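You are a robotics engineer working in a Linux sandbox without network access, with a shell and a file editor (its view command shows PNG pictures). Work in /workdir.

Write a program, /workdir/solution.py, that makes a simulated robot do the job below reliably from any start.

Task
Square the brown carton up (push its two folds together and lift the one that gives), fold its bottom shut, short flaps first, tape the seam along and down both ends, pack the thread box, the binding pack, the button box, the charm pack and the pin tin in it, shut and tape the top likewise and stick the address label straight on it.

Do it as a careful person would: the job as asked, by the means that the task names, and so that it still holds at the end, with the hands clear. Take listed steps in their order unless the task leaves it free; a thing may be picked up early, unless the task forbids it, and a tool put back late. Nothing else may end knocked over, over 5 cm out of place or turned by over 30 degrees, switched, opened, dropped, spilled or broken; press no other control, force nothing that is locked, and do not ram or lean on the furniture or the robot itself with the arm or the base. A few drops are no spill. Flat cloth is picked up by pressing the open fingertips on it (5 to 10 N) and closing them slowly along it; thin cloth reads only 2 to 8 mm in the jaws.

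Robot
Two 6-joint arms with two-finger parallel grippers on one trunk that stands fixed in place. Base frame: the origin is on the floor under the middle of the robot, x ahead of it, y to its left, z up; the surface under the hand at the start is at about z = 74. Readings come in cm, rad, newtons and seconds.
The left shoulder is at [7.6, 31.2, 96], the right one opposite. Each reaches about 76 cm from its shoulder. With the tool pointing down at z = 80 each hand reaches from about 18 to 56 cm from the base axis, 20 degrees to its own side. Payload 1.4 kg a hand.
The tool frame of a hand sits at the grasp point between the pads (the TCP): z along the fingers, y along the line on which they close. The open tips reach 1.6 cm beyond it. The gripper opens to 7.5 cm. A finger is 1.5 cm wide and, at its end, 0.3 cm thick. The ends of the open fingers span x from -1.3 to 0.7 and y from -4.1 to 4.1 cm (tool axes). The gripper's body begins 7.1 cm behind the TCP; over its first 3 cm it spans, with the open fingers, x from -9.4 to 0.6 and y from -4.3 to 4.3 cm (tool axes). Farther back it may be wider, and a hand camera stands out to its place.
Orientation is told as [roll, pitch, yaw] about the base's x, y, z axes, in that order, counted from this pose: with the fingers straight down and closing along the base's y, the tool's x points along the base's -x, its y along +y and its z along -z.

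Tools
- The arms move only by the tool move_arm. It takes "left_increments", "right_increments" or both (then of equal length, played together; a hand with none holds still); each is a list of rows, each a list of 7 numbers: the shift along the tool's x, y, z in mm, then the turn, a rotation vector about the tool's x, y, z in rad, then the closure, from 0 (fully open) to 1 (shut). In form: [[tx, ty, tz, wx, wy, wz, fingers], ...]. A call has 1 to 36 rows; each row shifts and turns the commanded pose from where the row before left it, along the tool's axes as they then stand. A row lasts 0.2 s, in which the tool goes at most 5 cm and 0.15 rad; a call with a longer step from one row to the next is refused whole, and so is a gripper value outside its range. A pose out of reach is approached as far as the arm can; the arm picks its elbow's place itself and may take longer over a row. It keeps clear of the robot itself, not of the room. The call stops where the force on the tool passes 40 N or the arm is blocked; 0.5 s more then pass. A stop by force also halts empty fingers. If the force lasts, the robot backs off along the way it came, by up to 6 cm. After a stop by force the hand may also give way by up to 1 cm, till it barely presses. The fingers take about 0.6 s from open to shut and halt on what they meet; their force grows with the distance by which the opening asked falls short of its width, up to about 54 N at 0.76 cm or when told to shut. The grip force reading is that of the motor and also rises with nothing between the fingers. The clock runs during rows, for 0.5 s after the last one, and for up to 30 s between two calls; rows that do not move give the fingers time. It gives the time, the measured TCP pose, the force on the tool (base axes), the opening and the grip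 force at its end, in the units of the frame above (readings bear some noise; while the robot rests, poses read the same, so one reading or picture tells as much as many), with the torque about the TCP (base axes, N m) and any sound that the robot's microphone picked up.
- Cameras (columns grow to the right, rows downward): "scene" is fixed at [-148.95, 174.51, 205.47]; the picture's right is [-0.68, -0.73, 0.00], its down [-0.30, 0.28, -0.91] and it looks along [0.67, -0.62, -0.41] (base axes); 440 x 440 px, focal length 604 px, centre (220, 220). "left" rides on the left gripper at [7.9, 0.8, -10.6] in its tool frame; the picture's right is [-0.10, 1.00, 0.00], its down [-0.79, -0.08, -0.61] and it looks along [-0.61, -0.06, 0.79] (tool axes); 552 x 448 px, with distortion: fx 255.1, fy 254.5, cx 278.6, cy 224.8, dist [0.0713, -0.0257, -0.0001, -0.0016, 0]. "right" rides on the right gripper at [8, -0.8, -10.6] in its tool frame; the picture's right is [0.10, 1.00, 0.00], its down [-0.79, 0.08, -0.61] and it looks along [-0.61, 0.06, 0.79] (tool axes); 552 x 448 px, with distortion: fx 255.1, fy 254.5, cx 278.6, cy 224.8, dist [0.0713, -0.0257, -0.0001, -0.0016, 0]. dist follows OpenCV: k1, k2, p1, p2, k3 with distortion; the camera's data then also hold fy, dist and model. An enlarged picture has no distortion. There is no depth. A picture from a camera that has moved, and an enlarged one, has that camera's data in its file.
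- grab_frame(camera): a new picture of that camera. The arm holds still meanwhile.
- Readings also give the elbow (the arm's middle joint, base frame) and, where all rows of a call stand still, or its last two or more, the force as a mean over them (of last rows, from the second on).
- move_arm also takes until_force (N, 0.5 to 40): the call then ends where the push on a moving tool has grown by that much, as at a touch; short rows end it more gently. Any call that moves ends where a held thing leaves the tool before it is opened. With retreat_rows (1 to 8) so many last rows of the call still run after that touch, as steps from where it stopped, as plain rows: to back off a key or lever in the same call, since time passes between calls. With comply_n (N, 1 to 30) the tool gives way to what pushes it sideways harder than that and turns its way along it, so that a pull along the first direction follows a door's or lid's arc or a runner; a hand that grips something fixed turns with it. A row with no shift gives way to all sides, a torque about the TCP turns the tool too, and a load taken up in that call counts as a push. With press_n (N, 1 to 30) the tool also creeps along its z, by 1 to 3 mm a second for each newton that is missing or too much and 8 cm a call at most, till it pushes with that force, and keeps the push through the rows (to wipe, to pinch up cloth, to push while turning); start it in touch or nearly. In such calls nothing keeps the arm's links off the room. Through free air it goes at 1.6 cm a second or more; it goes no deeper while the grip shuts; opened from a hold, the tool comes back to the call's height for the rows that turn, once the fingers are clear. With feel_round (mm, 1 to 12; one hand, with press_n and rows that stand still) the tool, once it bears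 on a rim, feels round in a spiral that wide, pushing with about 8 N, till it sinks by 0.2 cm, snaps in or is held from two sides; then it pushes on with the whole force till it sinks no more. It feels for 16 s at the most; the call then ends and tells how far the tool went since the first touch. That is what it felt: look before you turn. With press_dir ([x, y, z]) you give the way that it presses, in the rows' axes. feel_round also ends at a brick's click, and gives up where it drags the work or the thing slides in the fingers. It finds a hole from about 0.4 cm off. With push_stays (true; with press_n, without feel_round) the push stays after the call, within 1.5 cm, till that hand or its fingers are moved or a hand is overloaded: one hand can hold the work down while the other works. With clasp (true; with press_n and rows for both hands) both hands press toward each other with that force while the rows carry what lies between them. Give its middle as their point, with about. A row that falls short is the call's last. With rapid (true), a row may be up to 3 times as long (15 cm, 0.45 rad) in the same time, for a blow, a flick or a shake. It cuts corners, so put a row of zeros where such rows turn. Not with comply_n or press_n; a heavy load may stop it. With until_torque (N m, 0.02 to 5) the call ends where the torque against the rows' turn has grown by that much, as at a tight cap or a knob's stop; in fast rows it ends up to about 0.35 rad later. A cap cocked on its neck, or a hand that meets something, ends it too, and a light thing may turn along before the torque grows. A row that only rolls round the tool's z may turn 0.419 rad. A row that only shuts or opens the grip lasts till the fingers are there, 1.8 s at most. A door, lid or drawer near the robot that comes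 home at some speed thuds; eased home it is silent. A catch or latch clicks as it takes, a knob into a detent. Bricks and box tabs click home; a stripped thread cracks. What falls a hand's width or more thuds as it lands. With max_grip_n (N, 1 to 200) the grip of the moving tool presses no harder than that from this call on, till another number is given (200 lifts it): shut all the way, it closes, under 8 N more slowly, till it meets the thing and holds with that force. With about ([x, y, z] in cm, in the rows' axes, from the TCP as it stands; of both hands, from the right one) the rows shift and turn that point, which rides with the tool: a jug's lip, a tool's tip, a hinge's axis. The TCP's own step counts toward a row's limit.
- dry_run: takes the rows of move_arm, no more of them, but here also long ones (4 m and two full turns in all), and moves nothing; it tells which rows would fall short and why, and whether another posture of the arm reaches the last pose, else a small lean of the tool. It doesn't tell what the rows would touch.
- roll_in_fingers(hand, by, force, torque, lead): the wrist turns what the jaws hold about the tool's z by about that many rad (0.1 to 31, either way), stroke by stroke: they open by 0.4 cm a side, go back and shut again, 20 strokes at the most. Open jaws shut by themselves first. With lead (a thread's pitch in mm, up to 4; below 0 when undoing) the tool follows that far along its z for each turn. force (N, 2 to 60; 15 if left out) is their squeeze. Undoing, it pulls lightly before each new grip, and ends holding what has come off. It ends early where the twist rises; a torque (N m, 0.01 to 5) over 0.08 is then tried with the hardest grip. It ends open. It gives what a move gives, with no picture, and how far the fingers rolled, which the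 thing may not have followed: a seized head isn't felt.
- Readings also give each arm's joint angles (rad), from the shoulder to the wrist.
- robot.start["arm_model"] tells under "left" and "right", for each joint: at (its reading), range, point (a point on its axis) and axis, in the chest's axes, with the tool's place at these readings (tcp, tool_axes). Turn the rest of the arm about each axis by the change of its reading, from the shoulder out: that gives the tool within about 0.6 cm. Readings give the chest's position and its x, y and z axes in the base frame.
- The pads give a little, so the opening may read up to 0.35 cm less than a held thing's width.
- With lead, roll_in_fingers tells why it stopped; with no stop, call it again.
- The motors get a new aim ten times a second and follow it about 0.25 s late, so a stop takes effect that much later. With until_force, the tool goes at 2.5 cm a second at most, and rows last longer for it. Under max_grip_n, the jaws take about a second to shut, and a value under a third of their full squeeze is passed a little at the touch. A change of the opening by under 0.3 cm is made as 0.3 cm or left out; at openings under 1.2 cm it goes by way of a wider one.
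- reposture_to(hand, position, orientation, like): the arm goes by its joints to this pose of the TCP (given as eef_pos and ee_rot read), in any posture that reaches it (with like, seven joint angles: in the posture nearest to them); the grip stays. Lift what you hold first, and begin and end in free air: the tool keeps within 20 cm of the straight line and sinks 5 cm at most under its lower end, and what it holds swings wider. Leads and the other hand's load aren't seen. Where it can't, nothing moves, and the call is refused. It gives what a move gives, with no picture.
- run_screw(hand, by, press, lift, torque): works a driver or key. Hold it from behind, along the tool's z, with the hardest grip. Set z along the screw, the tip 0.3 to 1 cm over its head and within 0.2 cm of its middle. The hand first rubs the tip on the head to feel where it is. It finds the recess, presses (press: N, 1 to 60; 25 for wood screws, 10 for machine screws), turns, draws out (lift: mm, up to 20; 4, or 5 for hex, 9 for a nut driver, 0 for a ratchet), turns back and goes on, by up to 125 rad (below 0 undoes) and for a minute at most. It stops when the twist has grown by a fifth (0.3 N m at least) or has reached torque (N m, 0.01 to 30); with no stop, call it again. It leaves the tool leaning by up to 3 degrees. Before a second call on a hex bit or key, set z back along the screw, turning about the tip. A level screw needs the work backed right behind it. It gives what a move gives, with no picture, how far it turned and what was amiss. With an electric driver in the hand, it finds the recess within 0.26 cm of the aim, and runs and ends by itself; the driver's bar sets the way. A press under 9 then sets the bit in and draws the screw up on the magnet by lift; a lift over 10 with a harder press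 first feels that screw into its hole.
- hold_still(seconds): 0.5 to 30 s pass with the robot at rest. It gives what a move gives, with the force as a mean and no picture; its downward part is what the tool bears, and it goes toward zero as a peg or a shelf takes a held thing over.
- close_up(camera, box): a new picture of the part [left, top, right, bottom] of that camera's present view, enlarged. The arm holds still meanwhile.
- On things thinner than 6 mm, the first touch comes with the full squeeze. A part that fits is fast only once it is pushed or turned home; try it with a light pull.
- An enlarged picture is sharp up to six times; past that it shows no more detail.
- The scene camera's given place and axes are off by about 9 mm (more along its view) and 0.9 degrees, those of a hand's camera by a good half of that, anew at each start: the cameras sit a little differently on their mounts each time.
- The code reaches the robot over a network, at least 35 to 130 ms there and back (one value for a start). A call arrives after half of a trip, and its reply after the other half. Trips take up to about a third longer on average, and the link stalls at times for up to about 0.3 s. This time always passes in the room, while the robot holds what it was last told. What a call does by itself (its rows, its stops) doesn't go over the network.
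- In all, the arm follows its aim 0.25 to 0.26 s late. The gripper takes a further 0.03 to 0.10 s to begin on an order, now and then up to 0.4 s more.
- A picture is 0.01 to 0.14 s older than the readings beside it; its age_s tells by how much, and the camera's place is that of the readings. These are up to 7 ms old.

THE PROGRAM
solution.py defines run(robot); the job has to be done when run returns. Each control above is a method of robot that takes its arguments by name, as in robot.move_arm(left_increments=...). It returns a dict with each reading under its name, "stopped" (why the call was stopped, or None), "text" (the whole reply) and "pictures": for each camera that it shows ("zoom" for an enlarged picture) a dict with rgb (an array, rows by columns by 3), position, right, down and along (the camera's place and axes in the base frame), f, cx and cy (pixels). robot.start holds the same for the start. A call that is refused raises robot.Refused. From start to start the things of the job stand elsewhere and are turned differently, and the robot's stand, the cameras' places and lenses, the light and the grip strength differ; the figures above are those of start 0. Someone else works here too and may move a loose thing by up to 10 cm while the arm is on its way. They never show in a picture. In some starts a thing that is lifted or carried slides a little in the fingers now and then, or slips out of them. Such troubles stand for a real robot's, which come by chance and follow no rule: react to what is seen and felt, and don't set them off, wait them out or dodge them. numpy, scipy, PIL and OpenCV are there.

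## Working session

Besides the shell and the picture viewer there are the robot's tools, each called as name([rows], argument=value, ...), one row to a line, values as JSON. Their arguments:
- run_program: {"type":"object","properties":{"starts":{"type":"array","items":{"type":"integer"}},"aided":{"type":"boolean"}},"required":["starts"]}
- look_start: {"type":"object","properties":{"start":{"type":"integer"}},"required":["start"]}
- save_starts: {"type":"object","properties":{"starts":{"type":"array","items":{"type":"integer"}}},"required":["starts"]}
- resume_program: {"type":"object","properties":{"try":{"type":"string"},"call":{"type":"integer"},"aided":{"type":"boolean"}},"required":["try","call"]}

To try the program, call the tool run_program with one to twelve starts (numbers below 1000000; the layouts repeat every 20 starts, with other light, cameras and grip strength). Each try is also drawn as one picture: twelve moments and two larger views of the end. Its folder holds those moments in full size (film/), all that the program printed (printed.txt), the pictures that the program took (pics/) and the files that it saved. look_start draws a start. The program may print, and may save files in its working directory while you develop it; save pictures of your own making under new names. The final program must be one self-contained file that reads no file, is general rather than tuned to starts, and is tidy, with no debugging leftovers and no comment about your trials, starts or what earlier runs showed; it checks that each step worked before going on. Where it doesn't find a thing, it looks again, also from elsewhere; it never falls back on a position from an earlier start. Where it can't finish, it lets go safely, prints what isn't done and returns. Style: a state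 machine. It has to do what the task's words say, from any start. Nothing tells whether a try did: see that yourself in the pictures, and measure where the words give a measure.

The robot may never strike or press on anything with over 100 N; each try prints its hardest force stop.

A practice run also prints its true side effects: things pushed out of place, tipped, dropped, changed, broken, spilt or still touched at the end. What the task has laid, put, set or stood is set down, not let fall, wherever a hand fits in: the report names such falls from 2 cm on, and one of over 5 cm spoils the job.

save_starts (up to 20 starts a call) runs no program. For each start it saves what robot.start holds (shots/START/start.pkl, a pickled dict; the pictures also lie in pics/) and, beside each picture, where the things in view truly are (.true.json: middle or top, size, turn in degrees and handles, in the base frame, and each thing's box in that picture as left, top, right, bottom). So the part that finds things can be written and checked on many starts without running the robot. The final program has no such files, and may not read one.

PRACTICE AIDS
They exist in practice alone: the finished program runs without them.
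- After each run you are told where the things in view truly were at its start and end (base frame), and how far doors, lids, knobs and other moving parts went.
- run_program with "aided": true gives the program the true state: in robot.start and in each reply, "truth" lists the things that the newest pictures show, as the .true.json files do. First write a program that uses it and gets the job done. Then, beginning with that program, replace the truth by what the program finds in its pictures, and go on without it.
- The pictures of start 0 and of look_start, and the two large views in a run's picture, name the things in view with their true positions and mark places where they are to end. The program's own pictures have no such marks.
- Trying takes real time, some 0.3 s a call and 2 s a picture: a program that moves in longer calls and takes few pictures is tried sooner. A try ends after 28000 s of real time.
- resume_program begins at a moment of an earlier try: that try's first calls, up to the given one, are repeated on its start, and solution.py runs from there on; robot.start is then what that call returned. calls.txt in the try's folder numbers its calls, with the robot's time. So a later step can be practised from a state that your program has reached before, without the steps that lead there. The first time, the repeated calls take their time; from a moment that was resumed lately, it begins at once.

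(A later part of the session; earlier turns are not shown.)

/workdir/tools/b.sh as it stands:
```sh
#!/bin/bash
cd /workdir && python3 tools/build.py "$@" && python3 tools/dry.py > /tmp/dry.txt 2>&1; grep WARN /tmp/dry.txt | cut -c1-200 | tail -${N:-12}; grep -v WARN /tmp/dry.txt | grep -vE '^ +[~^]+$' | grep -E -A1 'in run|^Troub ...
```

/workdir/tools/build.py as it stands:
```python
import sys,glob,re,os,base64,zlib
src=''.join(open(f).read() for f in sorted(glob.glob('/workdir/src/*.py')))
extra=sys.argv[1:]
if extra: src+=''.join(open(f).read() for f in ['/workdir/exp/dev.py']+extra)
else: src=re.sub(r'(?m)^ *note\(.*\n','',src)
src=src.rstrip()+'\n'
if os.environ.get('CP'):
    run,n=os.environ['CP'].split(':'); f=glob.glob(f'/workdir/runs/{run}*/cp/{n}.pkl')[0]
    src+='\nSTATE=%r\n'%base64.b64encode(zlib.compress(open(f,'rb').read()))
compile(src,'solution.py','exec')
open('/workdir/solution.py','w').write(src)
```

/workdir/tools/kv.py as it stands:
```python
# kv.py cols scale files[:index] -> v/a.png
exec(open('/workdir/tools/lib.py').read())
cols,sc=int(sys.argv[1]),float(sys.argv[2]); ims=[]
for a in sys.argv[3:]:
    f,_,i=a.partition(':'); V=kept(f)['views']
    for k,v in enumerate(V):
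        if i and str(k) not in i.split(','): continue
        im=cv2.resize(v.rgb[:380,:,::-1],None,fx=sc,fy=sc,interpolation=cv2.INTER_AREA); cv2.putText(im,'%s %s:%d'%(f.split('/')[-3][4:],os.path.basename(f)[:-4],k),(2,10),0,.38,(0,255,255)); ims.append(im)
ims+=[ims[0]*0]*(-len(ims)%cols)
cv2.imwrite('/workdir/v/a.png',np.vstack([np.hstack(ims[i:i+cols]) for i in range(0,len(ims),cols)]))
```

```bash
cd /workdir; grep -v " roll \| slid (" runs/073_start32/log.txt | awk '$1>=225' | cut -c1-230 | head -150
```

```text
230 cut 72
232 whole False
239 STATE 1 5 check_tape 1
245 carton stands (44.14 -9.05 148.9) sh -2 fl (90 90 90 90) un (0 0 0 0) q 0.80 | err (0.09 0.14 -0.42) sh -0 (-1 -3 40 37) res 0.07
245    tape 0 0 1 0 1 0 0 0 0 1 1 1 10 4 7 1 0 0
245 PRINT The strip of tape is not whole.
245 STATE 1 5 inspect 5
249 carton stands (44.14 -9.05 148.9) sh -2 fl (90 90 90 90) un (0 0 0 0) q 0.80 | err (0.09 0.15 -0.44) sh -0 (-1 -3 40 37) res 0.07
249 STATE 1 5 tape 2
251    find tape gun (38.66 -55.07 38.9) 146 0.85 0.91 -0.18  err (0.1 0.07 0 -0.1)
255 tape gun 2.18
259 shut (0.63 -0.49 0.21)
294    ! heard: rip, rip
317    ! heard: snap
317 cut 52
319 whole True
326 STATE 1 5 check_tape 2
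332 carton stands (44.57 -9.1 150) sh -0 fl (90 90 90 90) un (0 0 0 0) q 0.87 | err (0.12 0.13 -0.1) sh 0 (-3 -3 -0 -0) res 0.08
332    tape 61 59 60 60 59 59 59 59 60 60 60 60 59 59 58 59 54 53
332 STATE 2 5 inspect 1
336 carton stands (44.57 -9.1 150.1) sh -0 fl (90 90 90 90) un (0 0 0 0) q 0.87 | err (0.12 0.12 -0.05) sh 0 (-3 -3 -0 -0) res 0.08
336 STATE 2 5 turn_over 1
345 STATE 2 5 inspect 2
351 carton lying (40.6 -8.34 89.86) sh 1 fl (0 0 0 0) un (90 90 90 90) q 0.90 | err (-0 0.1 0.08) sh -0 (0 0 0 -1) res 0.09
351 STATE 2 5 stand 1
357 flap 0.26
361 STATE 2 5 inspect 3
366 carton stands (43.17 -7.15 149.7) sh 1 fl (0 1 -0 -1) un (90 90 90 90) q 0.89 | err (0.15 0.08 -0.46) sh 1 (0 1 -1 0) res 0.08
366 STATE 2 5 pack 1
369 NONE err None true (47 25 75.6) -90.00 tilt 0
369 NONE err None true (38 26 75.9) -90.00 tilt 0
377 thread box 4.86
381 down (0.24 -0.32 -0.22) 4.93
383 STATE 2 5 inspect 4
388 carton stands (43.18 -7.16 149.7) sh 1 fl (0 1 -0 -1) un (90 90 90 90) q 0.89 | err (0.16 0.07 -0.42) sh 1 (0 1 -1 -0) res 0.07
388 STATE 2 5 look_in 1
390    inside thread(0.2 3.4 -3 -0.1 0) moved (-0.16 -0.07 0)
390    patch thread box 17.50 0.00 -4.25
390 STATE 2 5 shove 1
396 STATE 2 5 inspect 5
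401 carton stands (43.16 -7.15 149.7) sh 1 fl (0 2 -0 -1) un (90 90 90 90) q 0.89 | err (0.14 0.08 -0.48) sh 1 (0 2 -1 -0) res 0.07
401 STATE 2 5 look_in 2
403    inside thread(1.9 3.5 -3.1 4.9 3) moved (-0.14 -0.08 0)
403    patch thread box 16.62 0.00 -2.50
403 STATE 2 4 pack 1
406 NONE err None true (47 25 75.6) -90.00 tilt 0
406    find button box (37.36 26.08 89.51) 35 0.73 0.61 -0.76 NONE err None true (38 26 75.9) -90.00 tilt 0
411 binding pack 4.35
414    STOPPED stopped in row 15 (left hand): the arm was blocked; the commanded pose is now the measured one | left joints allow a turn about the tool's z of: [0.873, -1.745] / stops so far: 1 / stopped in row 15 (left hand): the
414    ! stopped in row 15 (left hand): the arm was blocked; the commanded pose is now the measured one
414 PRINT Trouble in pack: an arm was stopped: stopped in row 15 (left hand): the arm was blocked; the commanded pose is now the measured one.
414 STATE 2 4 recover 1
429 carton stands (38.92 -11.43 140.7) sh 1 fl (0 0 0 -1) un (90 90 90 90) q 0.90 | err (0.09 0.09 -0.12) sh 1 (0 2 -0 0) res 0.07
429 STATE 2 4 inspect 1
433 carton stands (38.94 -11.48 140.6) sh 1 fl (-0 -0 2 -2) un (90 90 90 90) q 0.90 | err (0.11 0.04 -0.24) sh 0 (-0 1 1 -0) res 0.08
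433 STATE 2 4 move_carton 1
433 shift left 3 (42.81 -3.87 90.37) (0.43 -0.38 -0.82)
438 flap 0.26
442 STATE 2 4 inspect 2
447 carton stands (42.65 -7.57 149.3) sh 1 fl (0 0 -0 -1) un (90 90 90 90) q 0.90 | err (0.16 0.06 -0.4) sh 1 (0 2 -1 -0) res 0.08
447 STATE 2 4 pack 2
450 NONE err None true (47.1 26.3 75.6) -91.00 tilt 0
450    find button box (37.39 26.18 89.73) 34 0.73 0.66 -0.79 NONE err None true (38 26 75.9) -90.00 tilt 0
457 binding pack 4.33
461 down (-0.41 0.41 -1.12) 4.42
463 STATE 2 4 inspect 3
468 carton stands (41.9 -8.6 159.7) sh 1 fl (-0 0 0 -0) un (90 90 90 90) q 0.89 | err (0.09 0.11 0.05) sh 0 (-0 1 -1 0) res 0.08
468 STATE 2 4 move_carton 2
468 shift left 3 (43.03 -0.28 90.37) (0.54 -0.2 -0.82)
473 flap 0.26
476 STATE 2 4 inspect 4
481 carton stands (42.91 -7.45 149.8) sh 1 fl (0 0 -0 -0) un (90 90 90 90) q 0.89 | err (0.12 0.08 -0.29) sh 1 (0 2 -1 0) res 0.08
481 STATE 2 4 look_in 1
483    inside thread(1.8 3.1 -3.1 4 3) binding(-1.5 -4.8 -3.7 -12 3) moved (-0.12 -0.08 0)
483    patch binding pack 11.69 0.00 -6.00
483 STATE 2 4 shove 1
489 STATE 2 4 inspect 5
494 carton stands (41.67 -7.45 153.1) sh 1 fl (-0 0 -0 -0) un (90 90 90 90) q 0.89 | err (0.15 0.08 -0.38) sh 0 (-0 2 -1 -0) res 0.08
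494 STATE 2 4 look_in 2
496    inside thread(1.7 3.1 -3.1 3.6 3) binding(-1.3 -5.7 -3.7 -0.4 3) moved (-0.15 -0.08 0)
496    patch binding pack 9.38 0.00 -5.75
496 STATE 2 4 shove 2
502 STATE 2 4 inspect 6
507 carton stands (40.54 -7.78 157.8) sh 1 fl (0 -0 -0 -0) un (90 90 90 90) q 0.90 | err (0.13 0.04 -0.29) sh 0 (0 1 -1 -0) res 0.08
507 STATE 2 4 move_carton 3
507 shift left 3 (41.94 0.53 90.37) (0.53 -0.22 -0.82)
512 flap 0.26
516 STATE 2 4 inspect 7
521 carton stands (42.72 -7.39 149.3) sh 1 fl (0 0 -0 -0) un (90 90 90 90) q 0.89 | err (0.16 0.06 -0.39) sh 1 (0 2 -1 -0) res 0.07
521 STATE 2 4 look_in 3
523    inside thread(1.6 3.1 -3.1 4.3 3) binding(-1.4 -5.3 -3.7 -3.7 3) moved (-0.16 -0.06 0)
523    patch binding pack 11.31 0.00 -5.75
523 STATE 2 4 shove 3
529 STATE 2 4 inspect 8
534 carton stands (41.43 -8.65 161.3) sh 1 fl (-0 1 0 -0) un (90 90 90 90) q 0.89 | err (0.11 0.09 0.15) sh 0 (-0 2 -1 0) res 0.07
534 STATE 2 4 move_carton 4
534 shift left 3 (42.3 -0.31 90.37) (0.54 -0.19 -0.82)
539 flap 0.26
542 STATE 2 4 inspect 9
547 carton stands (42.8 -7.36 149.9) sh 1 fl (0 0 -0 0) un (90 90 90 90) q 0.90 | err (0.15 0.05 -0.49) sh 1 (0 2 -1 -0) res 0.11
547 STATE 2 4 look_in 4
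549    inside thread(1.6 3.2 -3.1 3.6 3) binding(-1.4 -5.3 -3.7 -2.4 3) moved (-0.15 -0.05 0)
549    patch binding pack 10.56 0.00 -5.75
549 STATE 2 3 pack 1
552    find button box (37.39 26.14 90.28) 35 0.78 0.69 -0.77 NONE err None true (38 26 75.9) -90.00 tilt 0
557 button box 4.06
562 down (-0.32 0.53 -1.58) 4.13
564 STATE 2 3 inspect 1
569 carton stands (42.8 -7.35 149.9) sh 1 fl (0 0 -0 -0) un (90 90 90 90) q 0.90 | err (0.15 0.06 -0.47) sh 1 (0 2 -1 -0) res 0.11
569 STATE 2 3 look_in 1
571    inside thread(1.6 3.2 -3.1 3.6 3) binding(-1.4 -5.3 -3.7 -3.4 3) button(-7.9 -2.9 -1.9 2.6 24) moved (-0.15 -0.06 0)
571    patch button box 27.94 7.62 -10.41
571 STATE 2 2 pack 1
579 charm pack 5.53
583 down (-0.15 0.06 -0.1) 5.58
585 STATE 2 2 inspect 1
590 carton stands (42.81 -7.35 149.9) sh 1 fl (0 0 -0 -0) un (90 90 90 90) q 0.89 | err (0.16 0.06 -0.48) sh 1 (0 2 -1 -0) res 0.11
590 STATE 2 2 look_in 1
592    inside thread(1.7 3.3 -3.1 0.6 3) binding(-1.4 -5.3 -3.7 -3.4 3) button(-7.9 -2.9 -1.9 2.6 24) charm(-1.1 -2.2 -2 -1.4 43) moved (-0.16 -0.06 0)
592    patch charm pack 15.50 0.00 -3.75
592 STATE 2 1 pack 1
600 pin tin 5.27
601    STOPPED stopped in row 4 (left hand): the held thing left the tool; the commanded pose is now the measured one | left joints allow a turn about the tool's z of: [0.698, -3.491] / stops so far: 1 / stopped in row 4 (left han
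601    ! stopped in row 4 (left hand): the held thing left the tool; the commanded pose is now the measured one
601 PRINT Trouble in pack: an arm was stopped: stopped in row 4 (left hand): the held thing left the tool; the commanded pose is now the measured one.
601 STATE 2 1 recover 1
611 carton stands (42.78 -7.33 150) sh 1 fl (-0 0 1 -0) un (90 90 90 90) q 0.91 | err (0.14 0.09 -0.36) sh 0 (-0 2 0 -0) res 0.12
611 STATE 2 1 inspect 1
615 carton stands (42.8 -7.35 149.9) sh 1 fl (0 0 -0 0) un (90 90 90 90) q 0.90 | err (0.15 0.06 -0.48) sh 1 (0 2 -1 -0) res 0.11
615 STATE 2 1 look_in 1
617    inside thread(1.7 3.3 -3.1 0.6 3) binding(-1.4 -5.3 -3.7 -3.4 3) button(-7.9 -2.9 -1.9 2.6 24) charm(-1.1 -2.2 -2 -1.4 43) moved (-0.15 -0.06 0)
617    patch pin tin 6.94 7.19 -5.17
619 STATE 2 1 pack 2
627 pin tin 5.27
631 down (0.01 0.18 -0.67) 5.30
633 STATE 2 1 inspect 2
638 carton stands (42.91 -7.32 150.2) sh 1 fl (0 1 -0 0) un (90 90 90 90) q 0.90 | err (0.15 0.08 -0.37) sh 1 (0 2 -1 0) res 0.08
638 STATE 2 1 look_in 2
640    inside thread(1.7 3.3 -3.1 0.4 3) binding(-1.3 -5.6 -3.7 1.4 3) button(-7.7 -0.8 -2.5 -4.6 90) charm(-0.9 -2.2 -2.1 2.4 37) pin(-6.9 3.7 -3.4 -1.6 0) moved (-0.15 -0.08 0)
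640    patch pin tin 30.56 7.19 -9.25
640 STATE 3 0 inspect 1
644 carton stands (42.91 -7.31 150.2) sh 1 fl (0 0 -0 0) un (90 90 90 90) q 0.90 | err (0.14 0.09 -0.38) sh 1 (0 2 -1 0) res 0.08
644 STATE 3 0 move_carton 1
644 shift left 3 (45.39 0.66 90.37) (0.5 -0.28 -0.82)
649 flap 0.26
653 STATE 3 0 inspect 2
658 carton stands (44.26 -8.41 148.7) sh 1 fl (0 0 -0 1) un (90 90 90 90) q 0.90 | err (0.17 0.07 -0.28) sh 1 (0 2 -1 0) res 0.08
658 STATE 3 0 fold_short 1
674 STATE 3 0 inspect 3
680 carton stands (44.23 -9.42 148.6) sh 1 fl (91 77 0 2) un (90 90 90 90) q 0.88 | err (0.14 0.06 -0.34) sh 1 (-0 1 -0 1) res 0.08
```

```bash
cd /workdir; cat exp/e36.py; ls runs/073_start32/cp | sort -n | tr '\n' ' '; sed -n 400,432p runs/073_start32/calls.txt | tr '\n' ';'; grep -h "held" runs/071_start26/log.txt runs/070*/log.txt runs/072*/log.txt | cut -c1-160 | head -40
```

```text
def run(robot):
    job=resume(robot); rig=job.rig; move0=rig.move; hand=rig.left
    def move(*a,**k):
        r=move0(*a,**k)
        if DRY or not (hand.holding or job.carton.holds(hand.now()[:3,3])): return r
        v=rig.look(hand); keep('m',[v]); g=job.goods[0]; t=v.truth.get(g.name); c,res=true_carton(v.truth,job.carton)
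        K=job.carton.frame
        if t:
            C=np.array(t['centre'])+DEV['off']; T=hand.now()
            note('tip',apply(inverse(K),apply(T,FINGERTIP)),'miss',hand.miss(),'op',hand.opening,'thing',apply(inverse(K),C),'intool',apply(inverse(T),C),'want',apply(inverse(g.grip()),(0,0,0)),'tilt',t['tilt'],'carton',c and (c.place+DEV['off']-job.carton.place))
        return r
    rig.move=move
    try: job.pack()
    except Trouble as t: note(t)
27.pkl 39.pkl 44.pkl 56.pkl 62.pkl 72.pkl 77.pkl 93.pkl 99.pkl 107.pkl 112.pkl 145.pkl 151.pkl 239.pkl 245.pkl 249.pkl 326.pkl 332.pkl 336.pkl 345.pkl 351.pkl 361.pkl 366.pkl 383.pkl 388.pkl 390.pkl 396.pkl 401.pkl 403.pkl 414.pkl 429.pkl 433.pkl 442.pkl 447.pkl 463.pkl 468.pkl 476.pkl 481.pkl 483.pkl 489.pkl 494.pkl 496.pkl 502.pkl 507.pkl 516.pkl 521.pkl 523.pkl 529.pkl 534.pkl 542.pkl 547.pkl 549.pkl 564.pkl 569.pkl 571.pkl 585.pkl 590.pkl 592.pkl 601.pkl 611.pkl 615.pkl 619.pkl 633.pkl 638.pkl 640.pkl 644.pkl 653.pkl 658.pkl 674.pkl 680.pkl 696.pkl 702.pkl 711.pkl 716.pkl 732.pkl 738.pkl 747.pkl 752.pkl 768.pkl 774.pkl 783.pkl 788.pkl 804.pkl 810.pkl 819.pkl 824.pkl 840.pkl 846.pkl 855.pkl 864.pkl 400 761.5 s grab_frame;401 761.6 s grab_frame;402 767.0 s move_arm;403 767.1 s grab_frame;404 771.2 s move_arm;405 777.4 s move_arm;406 777.5 s grab_frame;407 781.0 s move_arm;408 781.0 s grab_frame;409 781.9 s move_arm;410 783.5 s move_arm;411 785.8 s move_arm;412 787.2 s move_arm;413 793.3 s move_arm;414 797.4 s move_arm;415 798.5 s move_arm;416 800.5 s move_arm;417 801.6 s move_arm;418 803.0 s move_arm;419 807.6 s move_arm;420 808.4 s reposture_to;421 810.0 s move_arm;422 810.7 s move_arm;423 812.3 s move_arm;424 813.2 s move_arm;425 816.1 s move_arm;426 817.1 s move_arm;427 821.2 s move_arm;428 821.2 s grab_frame;429 821.3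 s grab_frame;430 824.3 s move_arm;431 825.9 s move_arm;432 825.9 s grab_frame;318    STOPPED stopped in row 4 (left hand): the held thing left the tool; the commanded pose is now the measured one | left joints allow a turn about the tool'
318    ! stopped in row 4 (left hand): the held thing left the tool; the commanded pose is now the measured one
318 an arm was stopped: stopped in row 4 (left hand): the held thing left the tool; the commanded pose is now the measured one
```

```bash
cd /workdir; CP=073_start32:403 tools/b.sh exp/truth.py exp/e36.py
```

```text
WARN [('take_good', 1749), ('move', 2445)] {'left order board': 0.4}
WARN [('grip', 850), ('move', 2445)] {'left order board': 0.4, 'left binding pack': -1.0}
dry ok, t=33
```

resume_program(try="073_start32", call=403, aided=true)

```text
start 32: the program ran to its end; ended at 803 s after 19 calls; force stops 0; side effects: none; picture: runs/074_start32/film.png
truly, at the start (base frame, cm): thread box middle [56.0, 25.0, 76.1], turned -90.0 degrees; brown carton inside top [35.0, -8.5, 82.3], turned -90.0 degrees; binding pack middle [47.0, 25.0, 75.6], turned -90.0 degrees; button box middle [38.0, 26.0, 75.9], turned -90.0 degrees; charm pack middle [53.0, 14.3, 75.8], turned -90.0 degrees; pin tin middle [41.0, 14.5, 75.7], turned -90.0 degrees; address label middle [59.9, -31.0, 81.5], turned -90.0 degrees; brown carton front bottom flap middle [30.4, -8.5, 74.2], turned to 0.0 degrees (shut 90.0, open 0.0); brown carton left bottom flap middle [30.8, -5.0, 74.8], turned to 0.0 degrees (shut 90.0, open 0.0); brown carton back bottom flap middle [30.4, -24.5, 75.1], turned to 0.0 degrees (shut 90.0, open 0.0); brown carton left wall middle [39.5, -5.0, 74.8], turned to 2.0 degrees (shut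 90.0, open 0.0); brown carton back wall middle [39.5, -24.5, 75.1], turned to 178.0 degrees (shut 90.0, open 0.0); brown carton right bottom flap middle [30.8, -28.0, 74.5], turned to -0.0 degrees (shut 90.0, open 0.0); brown carton right wall middle [39.5, -28.0, 74.5], turned to 2.0 degrees (shut 90.0, open 0.0); brown carton front top flap middle [48.6, -8.5, 74.2], turned to 0.0 degrees (shut 90.0, open 0.0); brown carton left top flap middle [48.2, -5.0, 74.8], turned to 0.0 degrees (shut 90.0, open 0.0)
truly, at the end (base frame, cm): brown carton middle [43.1, -12.5, 79.2], turned -49.0 degrees; binding pack middle [45.4, -4.6, 75.0], turned -34.0 degrees; button box middle [38.0, 26.0, 75.9], turned -90.0 degrees; pin tin middle [41.0, 14.5, 75.7], turned -90.0 degrees; address label middle [59.9, -31.0, 81.5], turned -90.0 degrees; brown carton front top flap middle [43.1, -12.5, 88.4], turned to 1.4 degrees (shut 90.0, open 0.0); brown carton right top flap middle [44.6, -26.6, 88.0], turned to 0.0 degrees (shut 90.0, open 0.0); brown carton left top flap middle [29.2, -9.0, 88.0], turned to -0.0 degrees (shut 90.0, open 0.0); brown carton back top flap middle [30.7, -23.1, 88.4], turned to 0.9 degrees (shut 90.0, open 0.0); red tape gun middle [38.5, -55.2, 76.9], turned 40.0 degrees; brown carton right wall middle [44.6, -26.6, 79.2], turned to 90.7 degrees (shut 90.0, open 0.0); brown carton right bottom flap middle [42.0, -23.5, 74.6], turned to 90.0 degrees (shut 90.0, open 0.0); brown carton back wall middle [30.7, -23.1, 79.2], turned to 89.3 degrees (shut 90.0, open 0.0); brown carton back bottom flap middle [33.7, -20.4, 74.2], turned to 90.2 degrees (shut 90.0, open 0.0); label feeder middle [62.5, -31.0, 77.7], turned -90.0 degrees; carton leaflet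 middle [78.0, 0.0, 87.3], turned -90.0 degrees
truly, parts that move: brown carton front bottom flap turns from 90 (shut) to 0 (open) degrees: 0 at the start, -1.8 to 90.5 on the way, 90.3 at the end; brown carton left bottom flap turns from 90 (shut) to 0 (open) degrees: 0 at the start, 0 to 152.4 on the way, 90 at the end; brown carton back bottom flap turns from 90 (shut) to 0 (open) degrees: 0 at the start, -2.7 to 90.5 on the way, 90.2 at the end; brown carton left wall turns from 90 (shut) to 0 (open) degrees: 2 at the start, 2 to 96.5 on the way, 90.7 at the end; brown carton back wall turns from 90 (shut) to 0 (open) degrees: 178 at the start, 45 to 178 on the way, 89.3 at the end; brown carton right bottom flap turns from 90 (shut) to 0 (open) degrees: -0 at the start, -0 to 154.5 on the way, 90 at the end; brown carton right wall turns from 90 (shut) to 0 (open) degrees: 2 at the start, 2 to 135 on the way, 90.7 at the end; brown carton front top flap turns from 90 (shut) to 0 (open) degrees: 0 at the start, -2.1 to 6.7 on the way, 1.4 at the end
```

```bash
cd /workdir; cat runs/074_start32/log.txt | cut -c1-260; ls runs/074_start32/k; python3 tools/kv.py 3 0.8 $(ls runs/074_start32/k/*_m.pkl | tail -6)
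```

```text
406 NONE err None true (47 25 75.6) -90.00 tilt 0
406 NONE err None true (38 26 75.9) -90.00 tilt 0
411 binding pack 4.35
413 tip (12.13 -26.19 1.36) miss (0.43 -0.1 0.04) op 4.35 thing (13.91 -29.3 1.52) intool (3.1 0.04 0.47) want (3.24 0 0.14) tilt 1 carton (-0.15 -0.09 0.5)
415 tip (-5.13 -0.64 17.66) miss (-0.44 -0.49 -0.24) op 4.37 thing (-3.64 -0.52 14.12) intool (3.11 -0.16 3.35) want (3.24 0 0.14) tilt 67 carton (-5.9 -9.3 -15.13)
417 tip (-4.71 -2.3 2.02) miss (-0.22 1.41 -1.86) op 4.35 thing (-2.03 -2.48 -0.68) intool (3.19 -0.29 3.08) want (3.24 0 0.14) tilt 50 carton (-6.74 -10.04 -16.14)
419 tip (-4.09 -3.15 -2.45) miss (-0.12 0.36 -0.99) op 4.42 thing (0.02 -3.01 -3.08) intool (3.78 -0.25 0.8) want (3.24 0 0.14) tilt 16 carton (-6.74 -10.03 -16.16)
419 down (-0.12 0.36 -0.99) 4.42
421 tip (-3.8 -3.25 -2.93) miss (0.08 0.13 -0.52) op 5.42 thing (-0.06 -3.06 -4.28) intool (3.64 -0.48 1.63) want (3.24 0 0.14) tilt 0 carton (-6.74 -10.03 -16.16)
406_find.pkl
413_m.pkl
415_m.pkl
417_m.pkl
419_m.pkl
421_m.pkl
```

View /workdir/v/a.png

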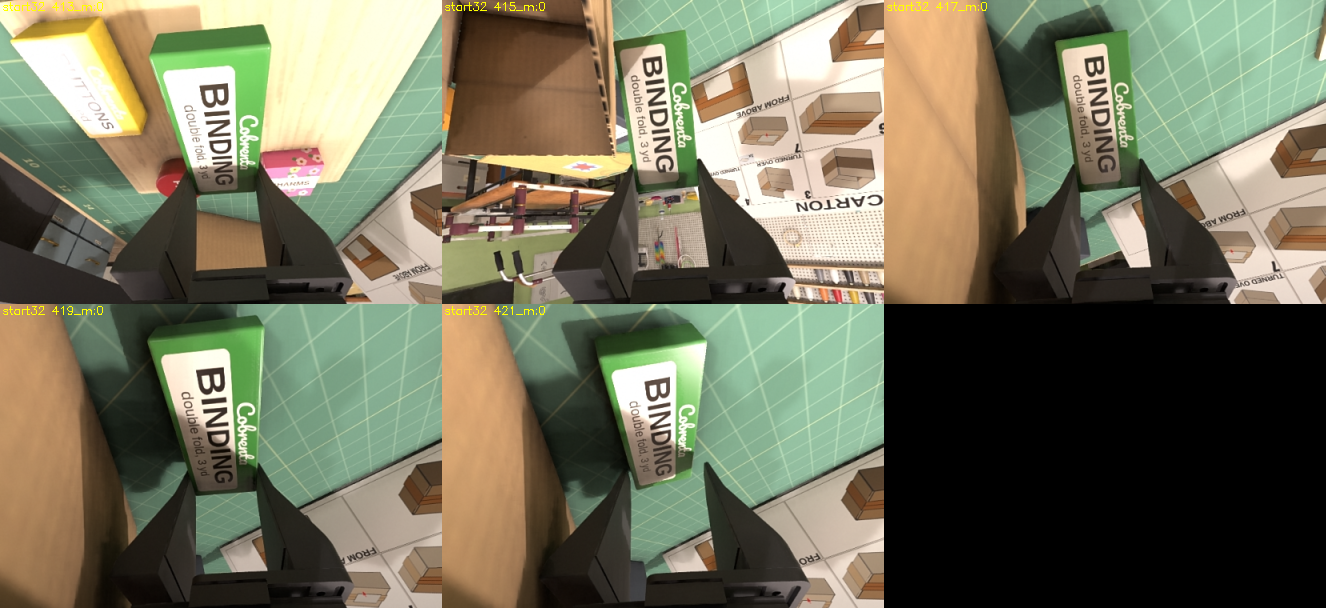

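```bash
cd /workdir; awk '$1>=151 && $1<=240' runs/073_start32/log.txt | cut -c1-150 | head -90; grep -h " slid (" runs/0[67]*/log.txt | awk '{v=$NF; if (v>0.6) print}' | cut -c1-100 | head -20
```

```text
151 carton stands (43.85 -9.3 148.5) sh 3 fl (90 91 50 53) un (0 0 0 0) q 0.86 | err (0.18 0.11 -0.36) sh 1 (-1 -1 -1 1) res 0.10
151 STATE 1 5 tape 1
153    find tape gun (37.96 -55.03 40.38) 146 0.86 0.91 -0.18  err (0.1 0.01 0 0.38)
157 tape gun 2.18
161 shut (0.63 -0.35 0.21)
164    slid (-0.12 0.08 -0.08 -0.01 0.78) 0.14
166    slid (0.06 0.1 -0.1 -1.61 1.72) 0.44
167 roll (-13.05 1.45 96) (-12.07 0.39 1.05) (0.1 -0.71 1.74) 2.18 (80.35 -1.1)
168    slid (0.23 0.12 -0.13 -2.91 2.12) 0.86
170 roll (-13.05 2.95 96) (-4.4 0.69 4.85) (0.92 -3.12 -0.1) 2.18 (69.92 -1.01)
171    slid (0.61 0.14 -0.18 -4.67 2.07) 0.62
173 roll (-13.05 4.25 96) (-2.32 1.34 5.04) (1.86 -5.61 -1.05) 2.18 (65.17 -2.73)
174    slid (0.56 0.15 -0.33 -1.59 1.89) 1.18
176 roll (-13.05 4.55 96) (-9.48 -0.8 4.71) (1.51 -3.49 -0.6) 2.18 (79.55 -0.24)
177    slid (0.61 0.15 -0.44 3.7 2.28) 1.88
179 roll (-13.05 6.65 95) (-12.03 -0.34 6.45) (0.33 -0.59 0.22) 2.18 (83.68 0.17)
180    slid (0.6 0.17 -0.49 11.03 3.12) 2.50
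182 roll (-9.8 6.65 92) (-9.66 -0.06 6.63) (0.3 -0.45 0.3) 2.18 (87.32 0.19)
183    slid (0.68 0.09 -0.53 13.21 1.8) 0.76
185 roll (-9 6.65 90) (-8.98 0.4 6.06) (0.3 -1.14 -0.41) 2.18 (89.05 -0.9)
186    slid (0.72 0.17 -0.63 17.16 0.29) 1.41
188 roll (-7 6.65 88) (-7.11 0.16 6.11) (0.34 -1.38 -0.56) 2.18 (87.92 -0.57)
189    slid (0.63 0.22 -0.8 17.77 -0.27) 0.40
190 roll (-4.5 6.65 84) (-5.95 -0.16 6.08) (0.95 -0.91 0.14) 2.18 (82.34 -0.03)
191 roll (-4.5 6.65 84) (-5.06 0 6.11) (1.17 -0.85 0.31) 2.18 (83.41 -0.32)
192 roll (-4.5 6.65 84) (-4.48 0.04 6.12) (1.16 -0.91 0.26) 2.18 (84.21 -0.38)
197    slid (0.49 0.22 -0.9 19.31 -1.11) 1.05
199 roll (-1.5 6.65 76) (-0.59 0.32 6.18) (0.99 -0.62 -0.66) 2.18 (77.54 -0.57)
200    slid (0.48 0.21 -1.23 18.75 -0.54) 0.16
201 roll (1.5 6.65 68) (2.23 0.07 6.12) (0.69 -0.94 -1.05) 2.18 (69.55 -0.42)
202    slid (0.51 0.22 -1.34 17.46 -0.3) 0.25
203 roll (4.5 6.65 59) (5.28 -0.22 6.05) (0.46 -0.92 -1.13) 2.18 (60.59 0.15)
204    slid (0.46 0.2 -1.54 16.86 -0.34) 0.24
205 roll (7.5 6.65 51) (8.4 -0.34 6.01) (0.24 -0.83 -1.14) 2.18 (52.9 0.22)
206    slid (0.44 0.21 -1.78 15.56 -0.35) 0.43
207 roll (10.3 6.65 45) (11.01 -0.27 6.05) (0.01 -0.83 -1.22) 2.18 (46.88 0.7)
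211    slid (0.39 0.21 -2.1 15.11 -0.54) 0.30
212 roll (11 6.65 45) (11.28 0.07 6.03) (-0.52 -0.97 -1.03) 2.18 (45.64 -0.38)
213    slid (0.31 0.2 -2.36 14.78 -0.36) 0.20
214 roll (13.65 6.45 43) (13.69 0.08 5.43) (0.4 -0.01 0.18) 2.18 (43.24 -0.72)
215    slid (0.22 0.24 -2.82 14.21 -0.14) 0.32
216 roll (13.75 4.85 41) (13.89 -0.06 4.41) (0.14 -0.21 0.01) 2.18 (41.26 -0.06)
217    slid (0.2 0.24 -3.17 12.82 -0.19) 0.28
218 roll (13.45 3.65 40) (13.67 -0.18 3.06) (0.15 -0.04 0.15) 2.18 (40.73 0.32)
219    slid (0.2 0.21 -3.19 12.46 0.12) 0.26
220 roll (12.85 3.45 40) (13.41 -0.28 2.69) (1.33 1.55 0.73) 2.18 (40.71 0.04)
221    slid (0.24 0.15 -3.24 12.48 0.17) 0.32
222 roll (13.05 1.85 40) (13.39 0.13 1.04) (1.4 1.55 -0.07) 2.18 (40.21 -0.83)
223    slid (0.25 0.11 -3.23 12.44 0.12) 0.32
224 roll (13.05 -0.05 40) (13.41 0.17 -0.67) (1.06 1.1 -0.25) 2.18 (40.2 -0.78)
230 cut 72
232 whole False
239 STATE 1 5 check_tape 1
188    slid (-0.05 -0 0.2 7.53 -0.39) 2.32
173    slid (0.13 0.03 -0.34 -3.06 0.78) 0.68
516    slid (0.17 0.2 -0.2 1.21 -0.09) 0.64
186    slid (0.07 0.06 -0.41 -3.65 1.01) 0.81
549    slid (0.1 0.04 -0.41 -3.42 0.68) 0.73
186    slid (-0.1 0.09 0.25 8.87 -0.47) 2.72
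516    slid (0.29 0.02 -0.26 2.31 0.32) 1.07
191    slid (0.16 -0.06 -0.39 -4.21 0.9) 1.01
503    slid (0.12 -0.08 -0.38 -3.32 -0.53) 0.73
207    slid (0.12 -0 -0.51 -3.52 1.03) 0.66
500    slid (0.19 -0.03 -0.56 -4.14 0.91) 0.83
168    slid (0.23 0.12 -0.13 -2.91 2.12) 0.86
171    slid (0.61 0.14 -0.18 -4.67 2.07) 0.62
174    slid (0.56 0.15 -0.33 -1.59 1.89) 1.18
177    slid (0.61 0.15 -0.44 3.7 2.28) 1.88
180    slid (0.6 0.17 -0.49 11.03 3.12) 2.50
183    slid (0.68 0.09 -0.53 13.21 1.8) 0.76
186    slid (0.72 0.17 -0.63 17.16 0.29) 1.41
197    slid (0.49 0.22 -0.9 19.31 -1.11) 1.05
177    slid (0.07 -0.06 -0.57 -3.59 -0.01) 0.62
```

```bash
cd /workdir; ls runs/073_start32/pics | head -8; ls runs/073_start32/pics | wc -l; grep -n grab_frame runs/073_start32/calls.txt | awk -F'[: ]' '{print NR, $2}' | sed -n 30,50p | tr '\n' ';'; cat tools/mont.py
```

```text
000_left.json
000_left.png
000_right.json
000_right.png
000_scene.json
000_scene.png
002_left.json
002_left.png
364
30 150;31 151;32 153;33 158;34 164;35 166;36 168;37 171;38 174;39 177;40 180;41 183;42 186;43 189;44 197;45 200;46 202;47 204;48 206;49 211;50 213;import sys
from PIL import Image
def mont(files,out,cols,scale=1.0,crop=None,label=True):
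    from PIL import ImageDraw
    ims=[]
    for f in files:
        im=Image.open(f).convert('RGB') if isinstance(f,str) else f
        if crop: im=im.crop(crop)
        im=im.resize((int(im.width*scale),int(im.height*scale)),Image.LANCZOS)
        if label and isinstance(f,str):
            d=ImageDraw.Draw(im); t='/'.join(f.split('/')[-3:]); d.rectangle([0,0,6*len(t)+4,11],fill=(0,0,0)); d.text((2,0),t,fill=(255,255,0))
        ims.append(im)
    w=max(i.width for i in ims);h=max(i.height for i in ims)
    rows=(len(ims)+cols-1)//cols
    M=Image.new('RGB',(w*cols,h*rows))
    for k,i in enumerate(ims): M.paste(i,((k%cols)*w,(k//cols)*h))
    M.save(out)
if __name__=='__main__':
    out=sys.argv[1];cols=int(sys.argv[2]);scale=float(sys.argv[3])
    fs=sys.argv[4:];crop=None
    if ',' in fs[0]: crop=tuple(int(x) for x in fs[0].split(','));fs=fs[1:]
    mont(fs,out,cols,scale,crop)
```

```bash
cd /workdir; P=runs/073_start32/pics; python3 tools/mont.py v/a.png 4 0.62 $P/158_right.png $P/164_right.png $P/166_right.png $P/168_right.png $P/171_right.png $P/177_right.png $P/186_right.png $P/213_right.png
```

```text
Traceback (most recent call last):
  File "/workdir/tools/mont.py", line 22, in <module>
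    mont(fs,out,cols,scale,crop)
    ~~~~^^^^^^^^^^^^^^^^^^^^^^^^
  File "/workdir/tools/mont.py", line 7, in mont
    im=Image.open(f).convert('RGB') if isinstance(f,str) else f
       ~~~~~~~~~~^^^
FileNotFoundError: [Errno 2] No such file or directory: 'runs/073_start32/pics/158_right.png'
```

View /workdir/v/a.png

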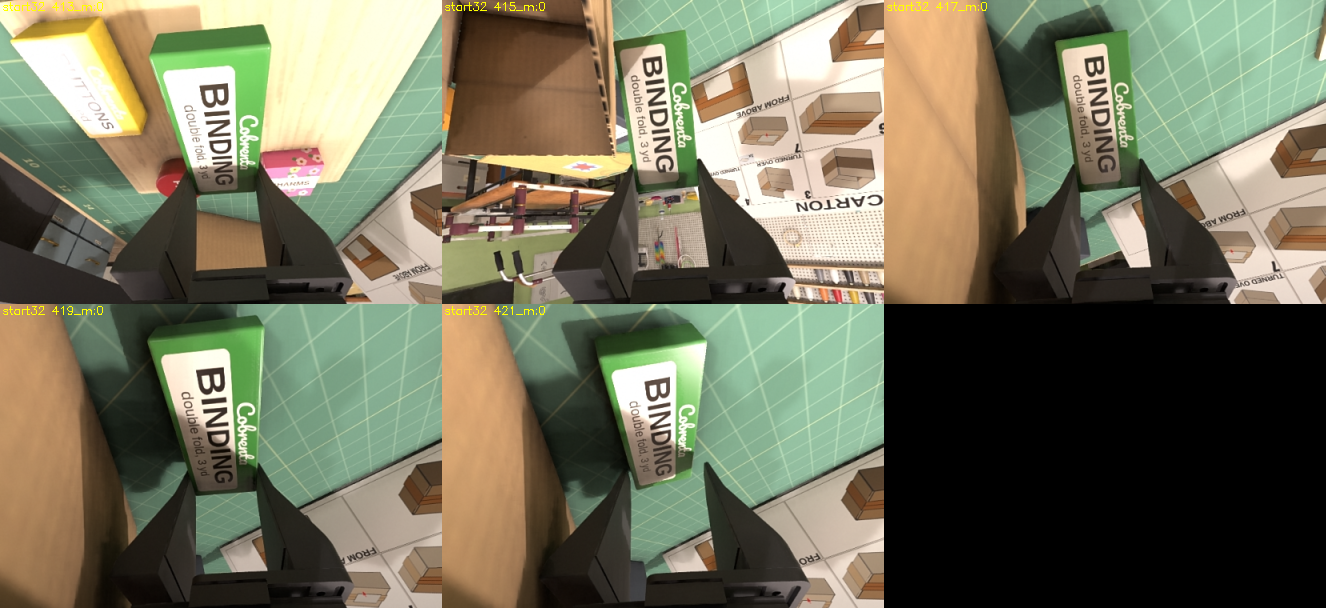

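```bash
cd /workdir; P=runs/073_start32/pics; F=($(ls $P/*.png | grep -v 000_)); echo ${F[@]:31:12} | sed 's#runs/073_start32/pics/##g'; python3 tools/mont.py v/a.png 4 0.62 ${F[32]} ${F[33]} ${F[34]} ${F[35]} ${F[36]} ${F[38]} ${F[41]} ${F[49]}
```

```text
183_right.png 188_right.png 195_right.png 197_right.png 199_right.png 203_right.png 206_right.png 209_right.png 212_right.png 216_right.png 219_right.png 222_right.png
```

View /workdir/v/a.png

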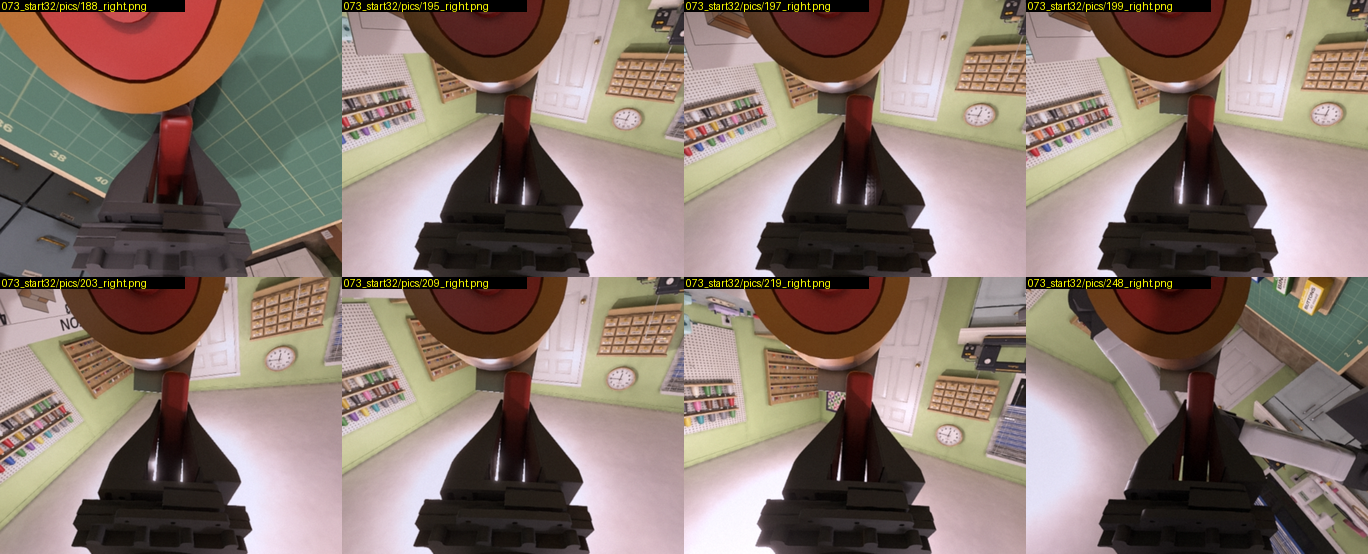

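```bash
cd /workdir; cat src/10_base.py | sed -n 1,113p; sed -n 1,135p src/30_view.py; grep -n "def place" -A32 src/30_view.py
```

```text
"""Squares up a flat carton, tapes its bottom, packs it, tapes its top and labels it.

Lengths are in cm, forces in N, angles in degrees where a name says so and else in rad.
Poses are 4 x 4 matrices in the base frame.
"""
import re
from collections import Counter, namedtuple
from dataclasses import dataclass
from functools import cached_property, lru_cache
from itertools import product

import cv2
import numpy as np
from scipy import ndimage
from scipy.optimize import least_squares
from scipy.spatial.distance import cdist
from scipy.spatial.transform import Rotation

TABLE = 74.0                       # height of the mat
SQUARE = 2.54                      # side of a square of the mat's grid
X, Y, Z = np.eye(3)
DOWN = np.diag([-1.0, 1.0, -1.0])  # tool axes with the fingers straight down
JAW = 7.5                          # widest opening
TIP = 1.6                          # how far the fingertips reach beyond the TCP
FINGERTIP = np.array([-0.3, 0.0, TIP])


class Trouble(Exception):
    """A step did not come out as it should."""


# ---------------------------------------------------------------- geometry

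def unit(v):
    v = np.asarray(v, float)
    return v / np.linalg.norm(v, axis=-1, keepdims=True)


def turn(vector):
    """Rotation matrix of a rotation vector."""
    return cv2.Rodrigues(np.asarray(vector, float))[0]


def turn_vector(matrix):
    return Rotation.from_matrix(matrix).as_rotvec()


def about(axis, degrees):
    return turn(np.asarray(axis, float) * np.radians(degrees))


def pose(position=(0, 0, 0), axes=np.eye(3)):
    matrix = np.eye(4)
    matrix[:3, :3] = axes
    matrix[:3, 3] = position
    return matrix


def inverse(matrix):
    return pose(-matrix[:3, :3].T @ matrix[:3, 3], matrix[:3, :3].T)


def apply(matrix, points):
    return np.asarray(points, float) @ matrix[:3, :3].T + matrix[:3, 3]


def shifted(matrix, offset):
    return pose(matrix[:3, 3] + offset, matrix[:3, :3])


def mix(a, b, share):
    return np.asarray(a, float) * (1 - share) + np.asarray(b, float) * share


def between(a, b, share, point=(0, 0, 0)):
    """The pose that lies a share of the way from a to b, if one of its points goes straight."""
    rotation = a[:3, :3] @ turn(share * turn_vector(a[:3, :3].T @ b[:3, :3]))
    return tool_at(mix(apply(a, point), apply(b, point), share), rotation, point)


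def gap(a, b):
    """Distance and angle between two poses."""
    return (np.linalg.norm(a[:3, 3] - b[:3, 3]),
            np.linalg.norm(turn_vector(a[:3, :3].T @ b[:3, :3])))


def flat_pose(x, y, z, yaw):
    return pose((x, y, z), about(Z, yaw))


def heading(matrix):
    """Direction of a pose's x axis in degrees."""
    return np.degrees(np.arctan2(matrix[1, 0], matrix[0, 0]))


def wrap(value, period=360.0):
    return (value + period / 2) % period - period / 2


def hand_axes(yaw=0.0, pitch=0.0, roll=0.0):
    """Fingers down, leant to the left by roll and forward by pitch, then turned by yaw."""
    return about(Z, yaw) @ about(Y, -pitch) @ about(X, roll) @ DOWN


def tool_at(point, axes, tool_point=(0, 0, 0)):
    """The tool pose that brings a point of the tool to a point of the room."""
    return pose(np.asarray(point, float) - axes @ np.asarray(tool_point, float), axes)


def nearest_rotation(matrix):
    u, _, vt = np.linalg.svd(matrix)
    return u @ vt


# ---------------------------------------------------------------- pictures

# The materials' hues as logarithms of red to green and blue to green, in white light.
MAT_TONE = np.array([-0.29, 0.0, -0.15])
PALETTE = (("mat", -0.29, -0.15), ("mat", -0.14, -0.2), ("card", 0.22, -0.28), ("wood", 0.12, -0.16),
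           ("tape", 0.42, -0.62), ("red", 0.7, -0.02), ("red", 1.1, 0.05), ("pink", 0.42, 0.22),
           ("yellow", 0.08, -0.5), ("yellow", 0.18, -0.95), ("green", -0.45, -0.48), ("blue", -0.35, 0.45),
           ("grey", 0.0, 0.0))


class View:
    """A picture with the camera that took it."""

    def __init__(self, picture):
        self.rgb = np.ascontiguousarray(picture["rgb"])
        axes = nearest_rotation(np.array([picture["right"], picture["down"], picture["along"]], float).T)
        self.told = pose(picture["position"], axes)
        self.camera = self.told
        self.focal = np.array([picture["f"], picture.get("fy", picture["f"])], float)
        self.centre = np.array([picture["cx"], picture["cy"]], float) - 0.5
        self.distortion = np.array(picture.get("dist", np.zeros(5)), float)
        self.size = np.array(self.rgb.shape[1::-1])

    @property
    def eye(self):
        return self.camera[:3, 3]

    def in_tool(self, error):
        """The camera's pose in its tool's frame, given the turn and shift by which its mount is off."""
        return pose(self.mounted[:3, 3] + error[3:], turn(error[:3]) @ self.mounted[:3, :3])

    def hand(self):
        """The pose of the tool that bears the camera."""
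        return self.camera @ inverse(self.in_tool(self.arm.mount))

    def own_rays(self, pixels):
        """Directions of pixels in the camera's axes."""
        points = ((np.asarray(pixels, float) - self.centre) / self.focal).reshape(-1, 1, 2)
        plain = cv2.undistortPointsIter(points, np.eye(3), self.distortion, None, None, (3, 20, 1e-6))[:, 0]
        return np.c_[plain, np.ones(len(plain))]

    def on_level(self, pixels, height):
        """Where pixels meet a level plane."""
        rays = self.own_rays(pixels) @ self.camera[:3, :3].T
        return self.eye + rays * ((height - self.eye[2]) / np.minimum(rays[:, 2:], -1e-3))

    def project(self, points):
        local = (np.asarray(points, float) - self.eye) @ self.camera[:3, :3]
        depth = np.maximum(local[..., 2], 1e-3)
        x, y = local[..., 0] / depth, local[..., 1] / depth
        k1, k2, p1, p2, _ = self.distortion
        r2 = np.minimum(x * x + y * y, 2.5)
        radial = 1 + k1 * r2 + k2 * r2 * r2
        bent = np.stack([x * radial + 2 * p1 * x * y + p2 * (r2 + 2 * x * x),
                         y * radial + p1 * (r2 + 2 * y * y) + 2 * p2 * x * y], -1)
        return np.clip(bent * self.focal + self.centre, -1e4, 1e4)

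    def sample(self, image, pixels):
        pixels = np.asarray(pixels, np.float32)
        rows = pixels.reshape(-1, pixels.shape[-2], 2)
        values = cv2.remap(image, rows[..., 0], rows[..., 1], cv2.INTER_LINEAR)
        return values.reshape(pixels.shape[:-1] + image.shape[2:])

    @cached_property
    def tones(self):
        """Hue, and brightness compared with the mat's, free of the camera's colour cast."""
        logs = np.log((cv2.GaussianBlur(self.rgb.astype(np.float32), (0, 0), 0.8) + 12) / (self.arm.mat_colour + 12))
        red, green, blue = cv2.split(logs + MAT_TONE)
        return np.dstack([red - green, blue - green, logs.mean(2)]).astype(np.float32)

    def share(self, colours):
        """How far each pixel has one of the colours, which come with their weights."""
        squares = np.array([(self.tones[..., 0] - u) ** 2 + (self.tones[..., 1] - v) ** 2 for _, u, v in PALETTE])
        likeness = np.exp((squares.min(0) - squares) / 0.012)
        likeness /= likeness.sum(0)
        total = np.tensordot([colours.get(name, 0.0) for name, _, _ in PALETTE], likeness, 1)
        light = np.clip((self.tones[..., 2] + 0.15) / 0.4, 0, 1)
        total += colours.get("white", 0.0) * light * likeness[-1]
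        total += colours.get("light green", 0.0) * np.clip(self.tones[..., 2] / 0.25 - 0.4, 0, 1) * likeness[:2].sum(0)
        return total.astype(np.float32)

    @cached_property
    def clear(self):
        """Mask of what the camera's own hand does not hide."""
        mask = np.ones(self.rgb.shape[:2], np.float32)
        inner = self.opening / 2
        finger = np.array([(0.7, inner, TIP), (0.7, inner + 0.4, TIP), (-1.3, inner, TIP), (0.6, inner + 2.4, -4.4),
                           (0.6, inner + 2.4, -6.5), (-9, inner, -5.8), (0.6, inner, -6.5)])
        palm = np.array(list(product((0.6, -9.4), (-4.6, 4.6), (-6.7, -10))))
        for corners in (finger, finger * (1, -1, 1), palm):
            pixels = self.project(apply(self.hand(), corners))
            cv2.fillConvexPoly(mask, cv2.convexHull(pixels.astype(np.int32)), 0)
        return cv2.erode(mask, np.ones((7, 7), np.uint8), borderValue=0)

    def mat(self):
        """Mask of the green mat."""
        r, g, b = cv2.split(cv2.GaussianBlur(self.rgb.astype(np.float32), (0, 0), 1.5) + 4)
        green = ((g > 1.12 * r) & (b > 0.62 * g) & (b < 1.1 * g) & (g > 25)).astype(np.uint8)
        return cv2.morphologyEx(green, cv2.MORPH_CLOSE, np.ones((5, 5), np.uint8))

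    def grid_ridges(self):
        """Rays to points on the mat's lines, and the normals of the planes through those lines."""
        grey = np.log(self.rgb[..., 0].astype(float) + self.rgb[..., 1] + 10)
        gx, gy, xx, xy, yy = (ndimage.gaussian_filter(grey, 1.3, order=order)
                              for order in ((0, 1), (1, 0), (0, 2), (1, 1), (2, 0)))
        root = np.hypot((xx - yy) / 2, xy)
        across, lengthwise = root - (xx + yy) / 2, root + (xx + yy) / 2
        angle = 0.5 * np.arctan2(2 * xy, xx - yy)
        step = (gy * np.cos(angle) - gx * np.sin(angle)) / np.maximum(across, 1e-9)
        inside = cv2.erode(self.mat(), np.ones((7, 7), np.uint8), borderValue=0) > 0
        keep = inside & (across > 0.007) & (np.abs(step) < 0.55) & (np.abs(lengthwise) < 0.35 * across)
        if keep.sum() < 300:
            return None
        rows, columns = np.nonzero(keep)
        along = np.c_[np.cos(angle[keep]), np.sin(angle[keep])]
        pixels = np.c_[columns, rows] + step[keep, None] * along[:, ::-1] * (-1, 1)
        rays = self.own_rays(pixels)
        return rays, unit(np.cross(rays, self.own_rays(pixels + along)))


def fit_grid(ridges, guess, focal, yaw=None, span=2.5):
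    """The camera's axes and place in the frame of the mat's grid (x and y up to whole squares)."""
    rays, normals = ridges
    steep = unit(rays @ guess[:3, :3].T)[:, 2] < -0.35
    rays, normals = rays[steep], normals[steep]
    if len(rays) < 300:
        return None
    if yaw is None:
        seen = normals @ guess[:3, :3].T
        yaw = np.angle(np.exp(4j * np.arctan2(seen[:, 0], -seen[:, 1])).sum()) / 4
    axes = turn(-yaw * Z) @ guess[:3, :3]
    for scale in (0.15, 0.1, 0.06, 0.05, 0.04, 0.04):
        seen = normals @ axes.T
        family = (np.abs(seen[:, 1]) >= np.abs(seen[:, 0])).astype(int)
190:    def place(self, arm, view):
191-        """Gives a hand's picture its best camera pose."""
192-        chain = arm.chain(arm.angles)
193-        view.arm, view.angles, view.sag, view.opening = arm, arm.angles, arm.sag(*chain), arm.opening
194-        view.unread = inverse(chain[0]) @ arm.seat @ arm.read
195-        view.mounted = inverse(arm.read) @ view.told
196-        self.sight_grid(view)
197-        self.refresh(view)
198-
199-    def sight_grid(self, view):
200-        view.grid, guess, ridges = None, self.camera(view), view.grid_ridges()
201-        tilts = [(0, 0)] if self.settled else [(0, 0), (3, 0), (-3, 0), (0, 3), (0, -3)]
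202-        for tilt in tilts if ridges else []:
203-            tilted = pose(guess[:3, 3], turn(np.radians([*tilt, 0])) @ guess[:3, :3])
204-            yaw = self.mat[0] if self.mat is not None else None
205-            found = fit_grid(ridges, tilted, view.focal[0], yaw, 0.6 if self.settled else 2.5)
206-            if found:
207-                view.grid = found[0]
208-                if self.mat is None:
209-                    self.mat = np.array([found[1], 0.0, 0.0])
210-                break
211-
212-    def miss(self, view):
213-        """Turn and shift by which a sighting of the grid differs from the camera's reckoned pose."""
214-        frame, camera = turn(self.mat[0] * Z), self.camera(view)
215-        shift = view.grid[:3, 3] - (camera[:3, 3] - (40, 0, TABLE)) @ frame
216-        shift[:2] = wrap(shift[:2] - self.mat[1:], SQUARE)
217-        return np.r_[turn_vector(frame @ view.grid[:3, :3] @ camera[:3, :3].T), frame @ shift]
218-
219-    def refresh(self, view):
220-        view.camera = self.camera(view)
221-        if self.settled and view.grid is not None:
222-            miss = self.miss(view)
```

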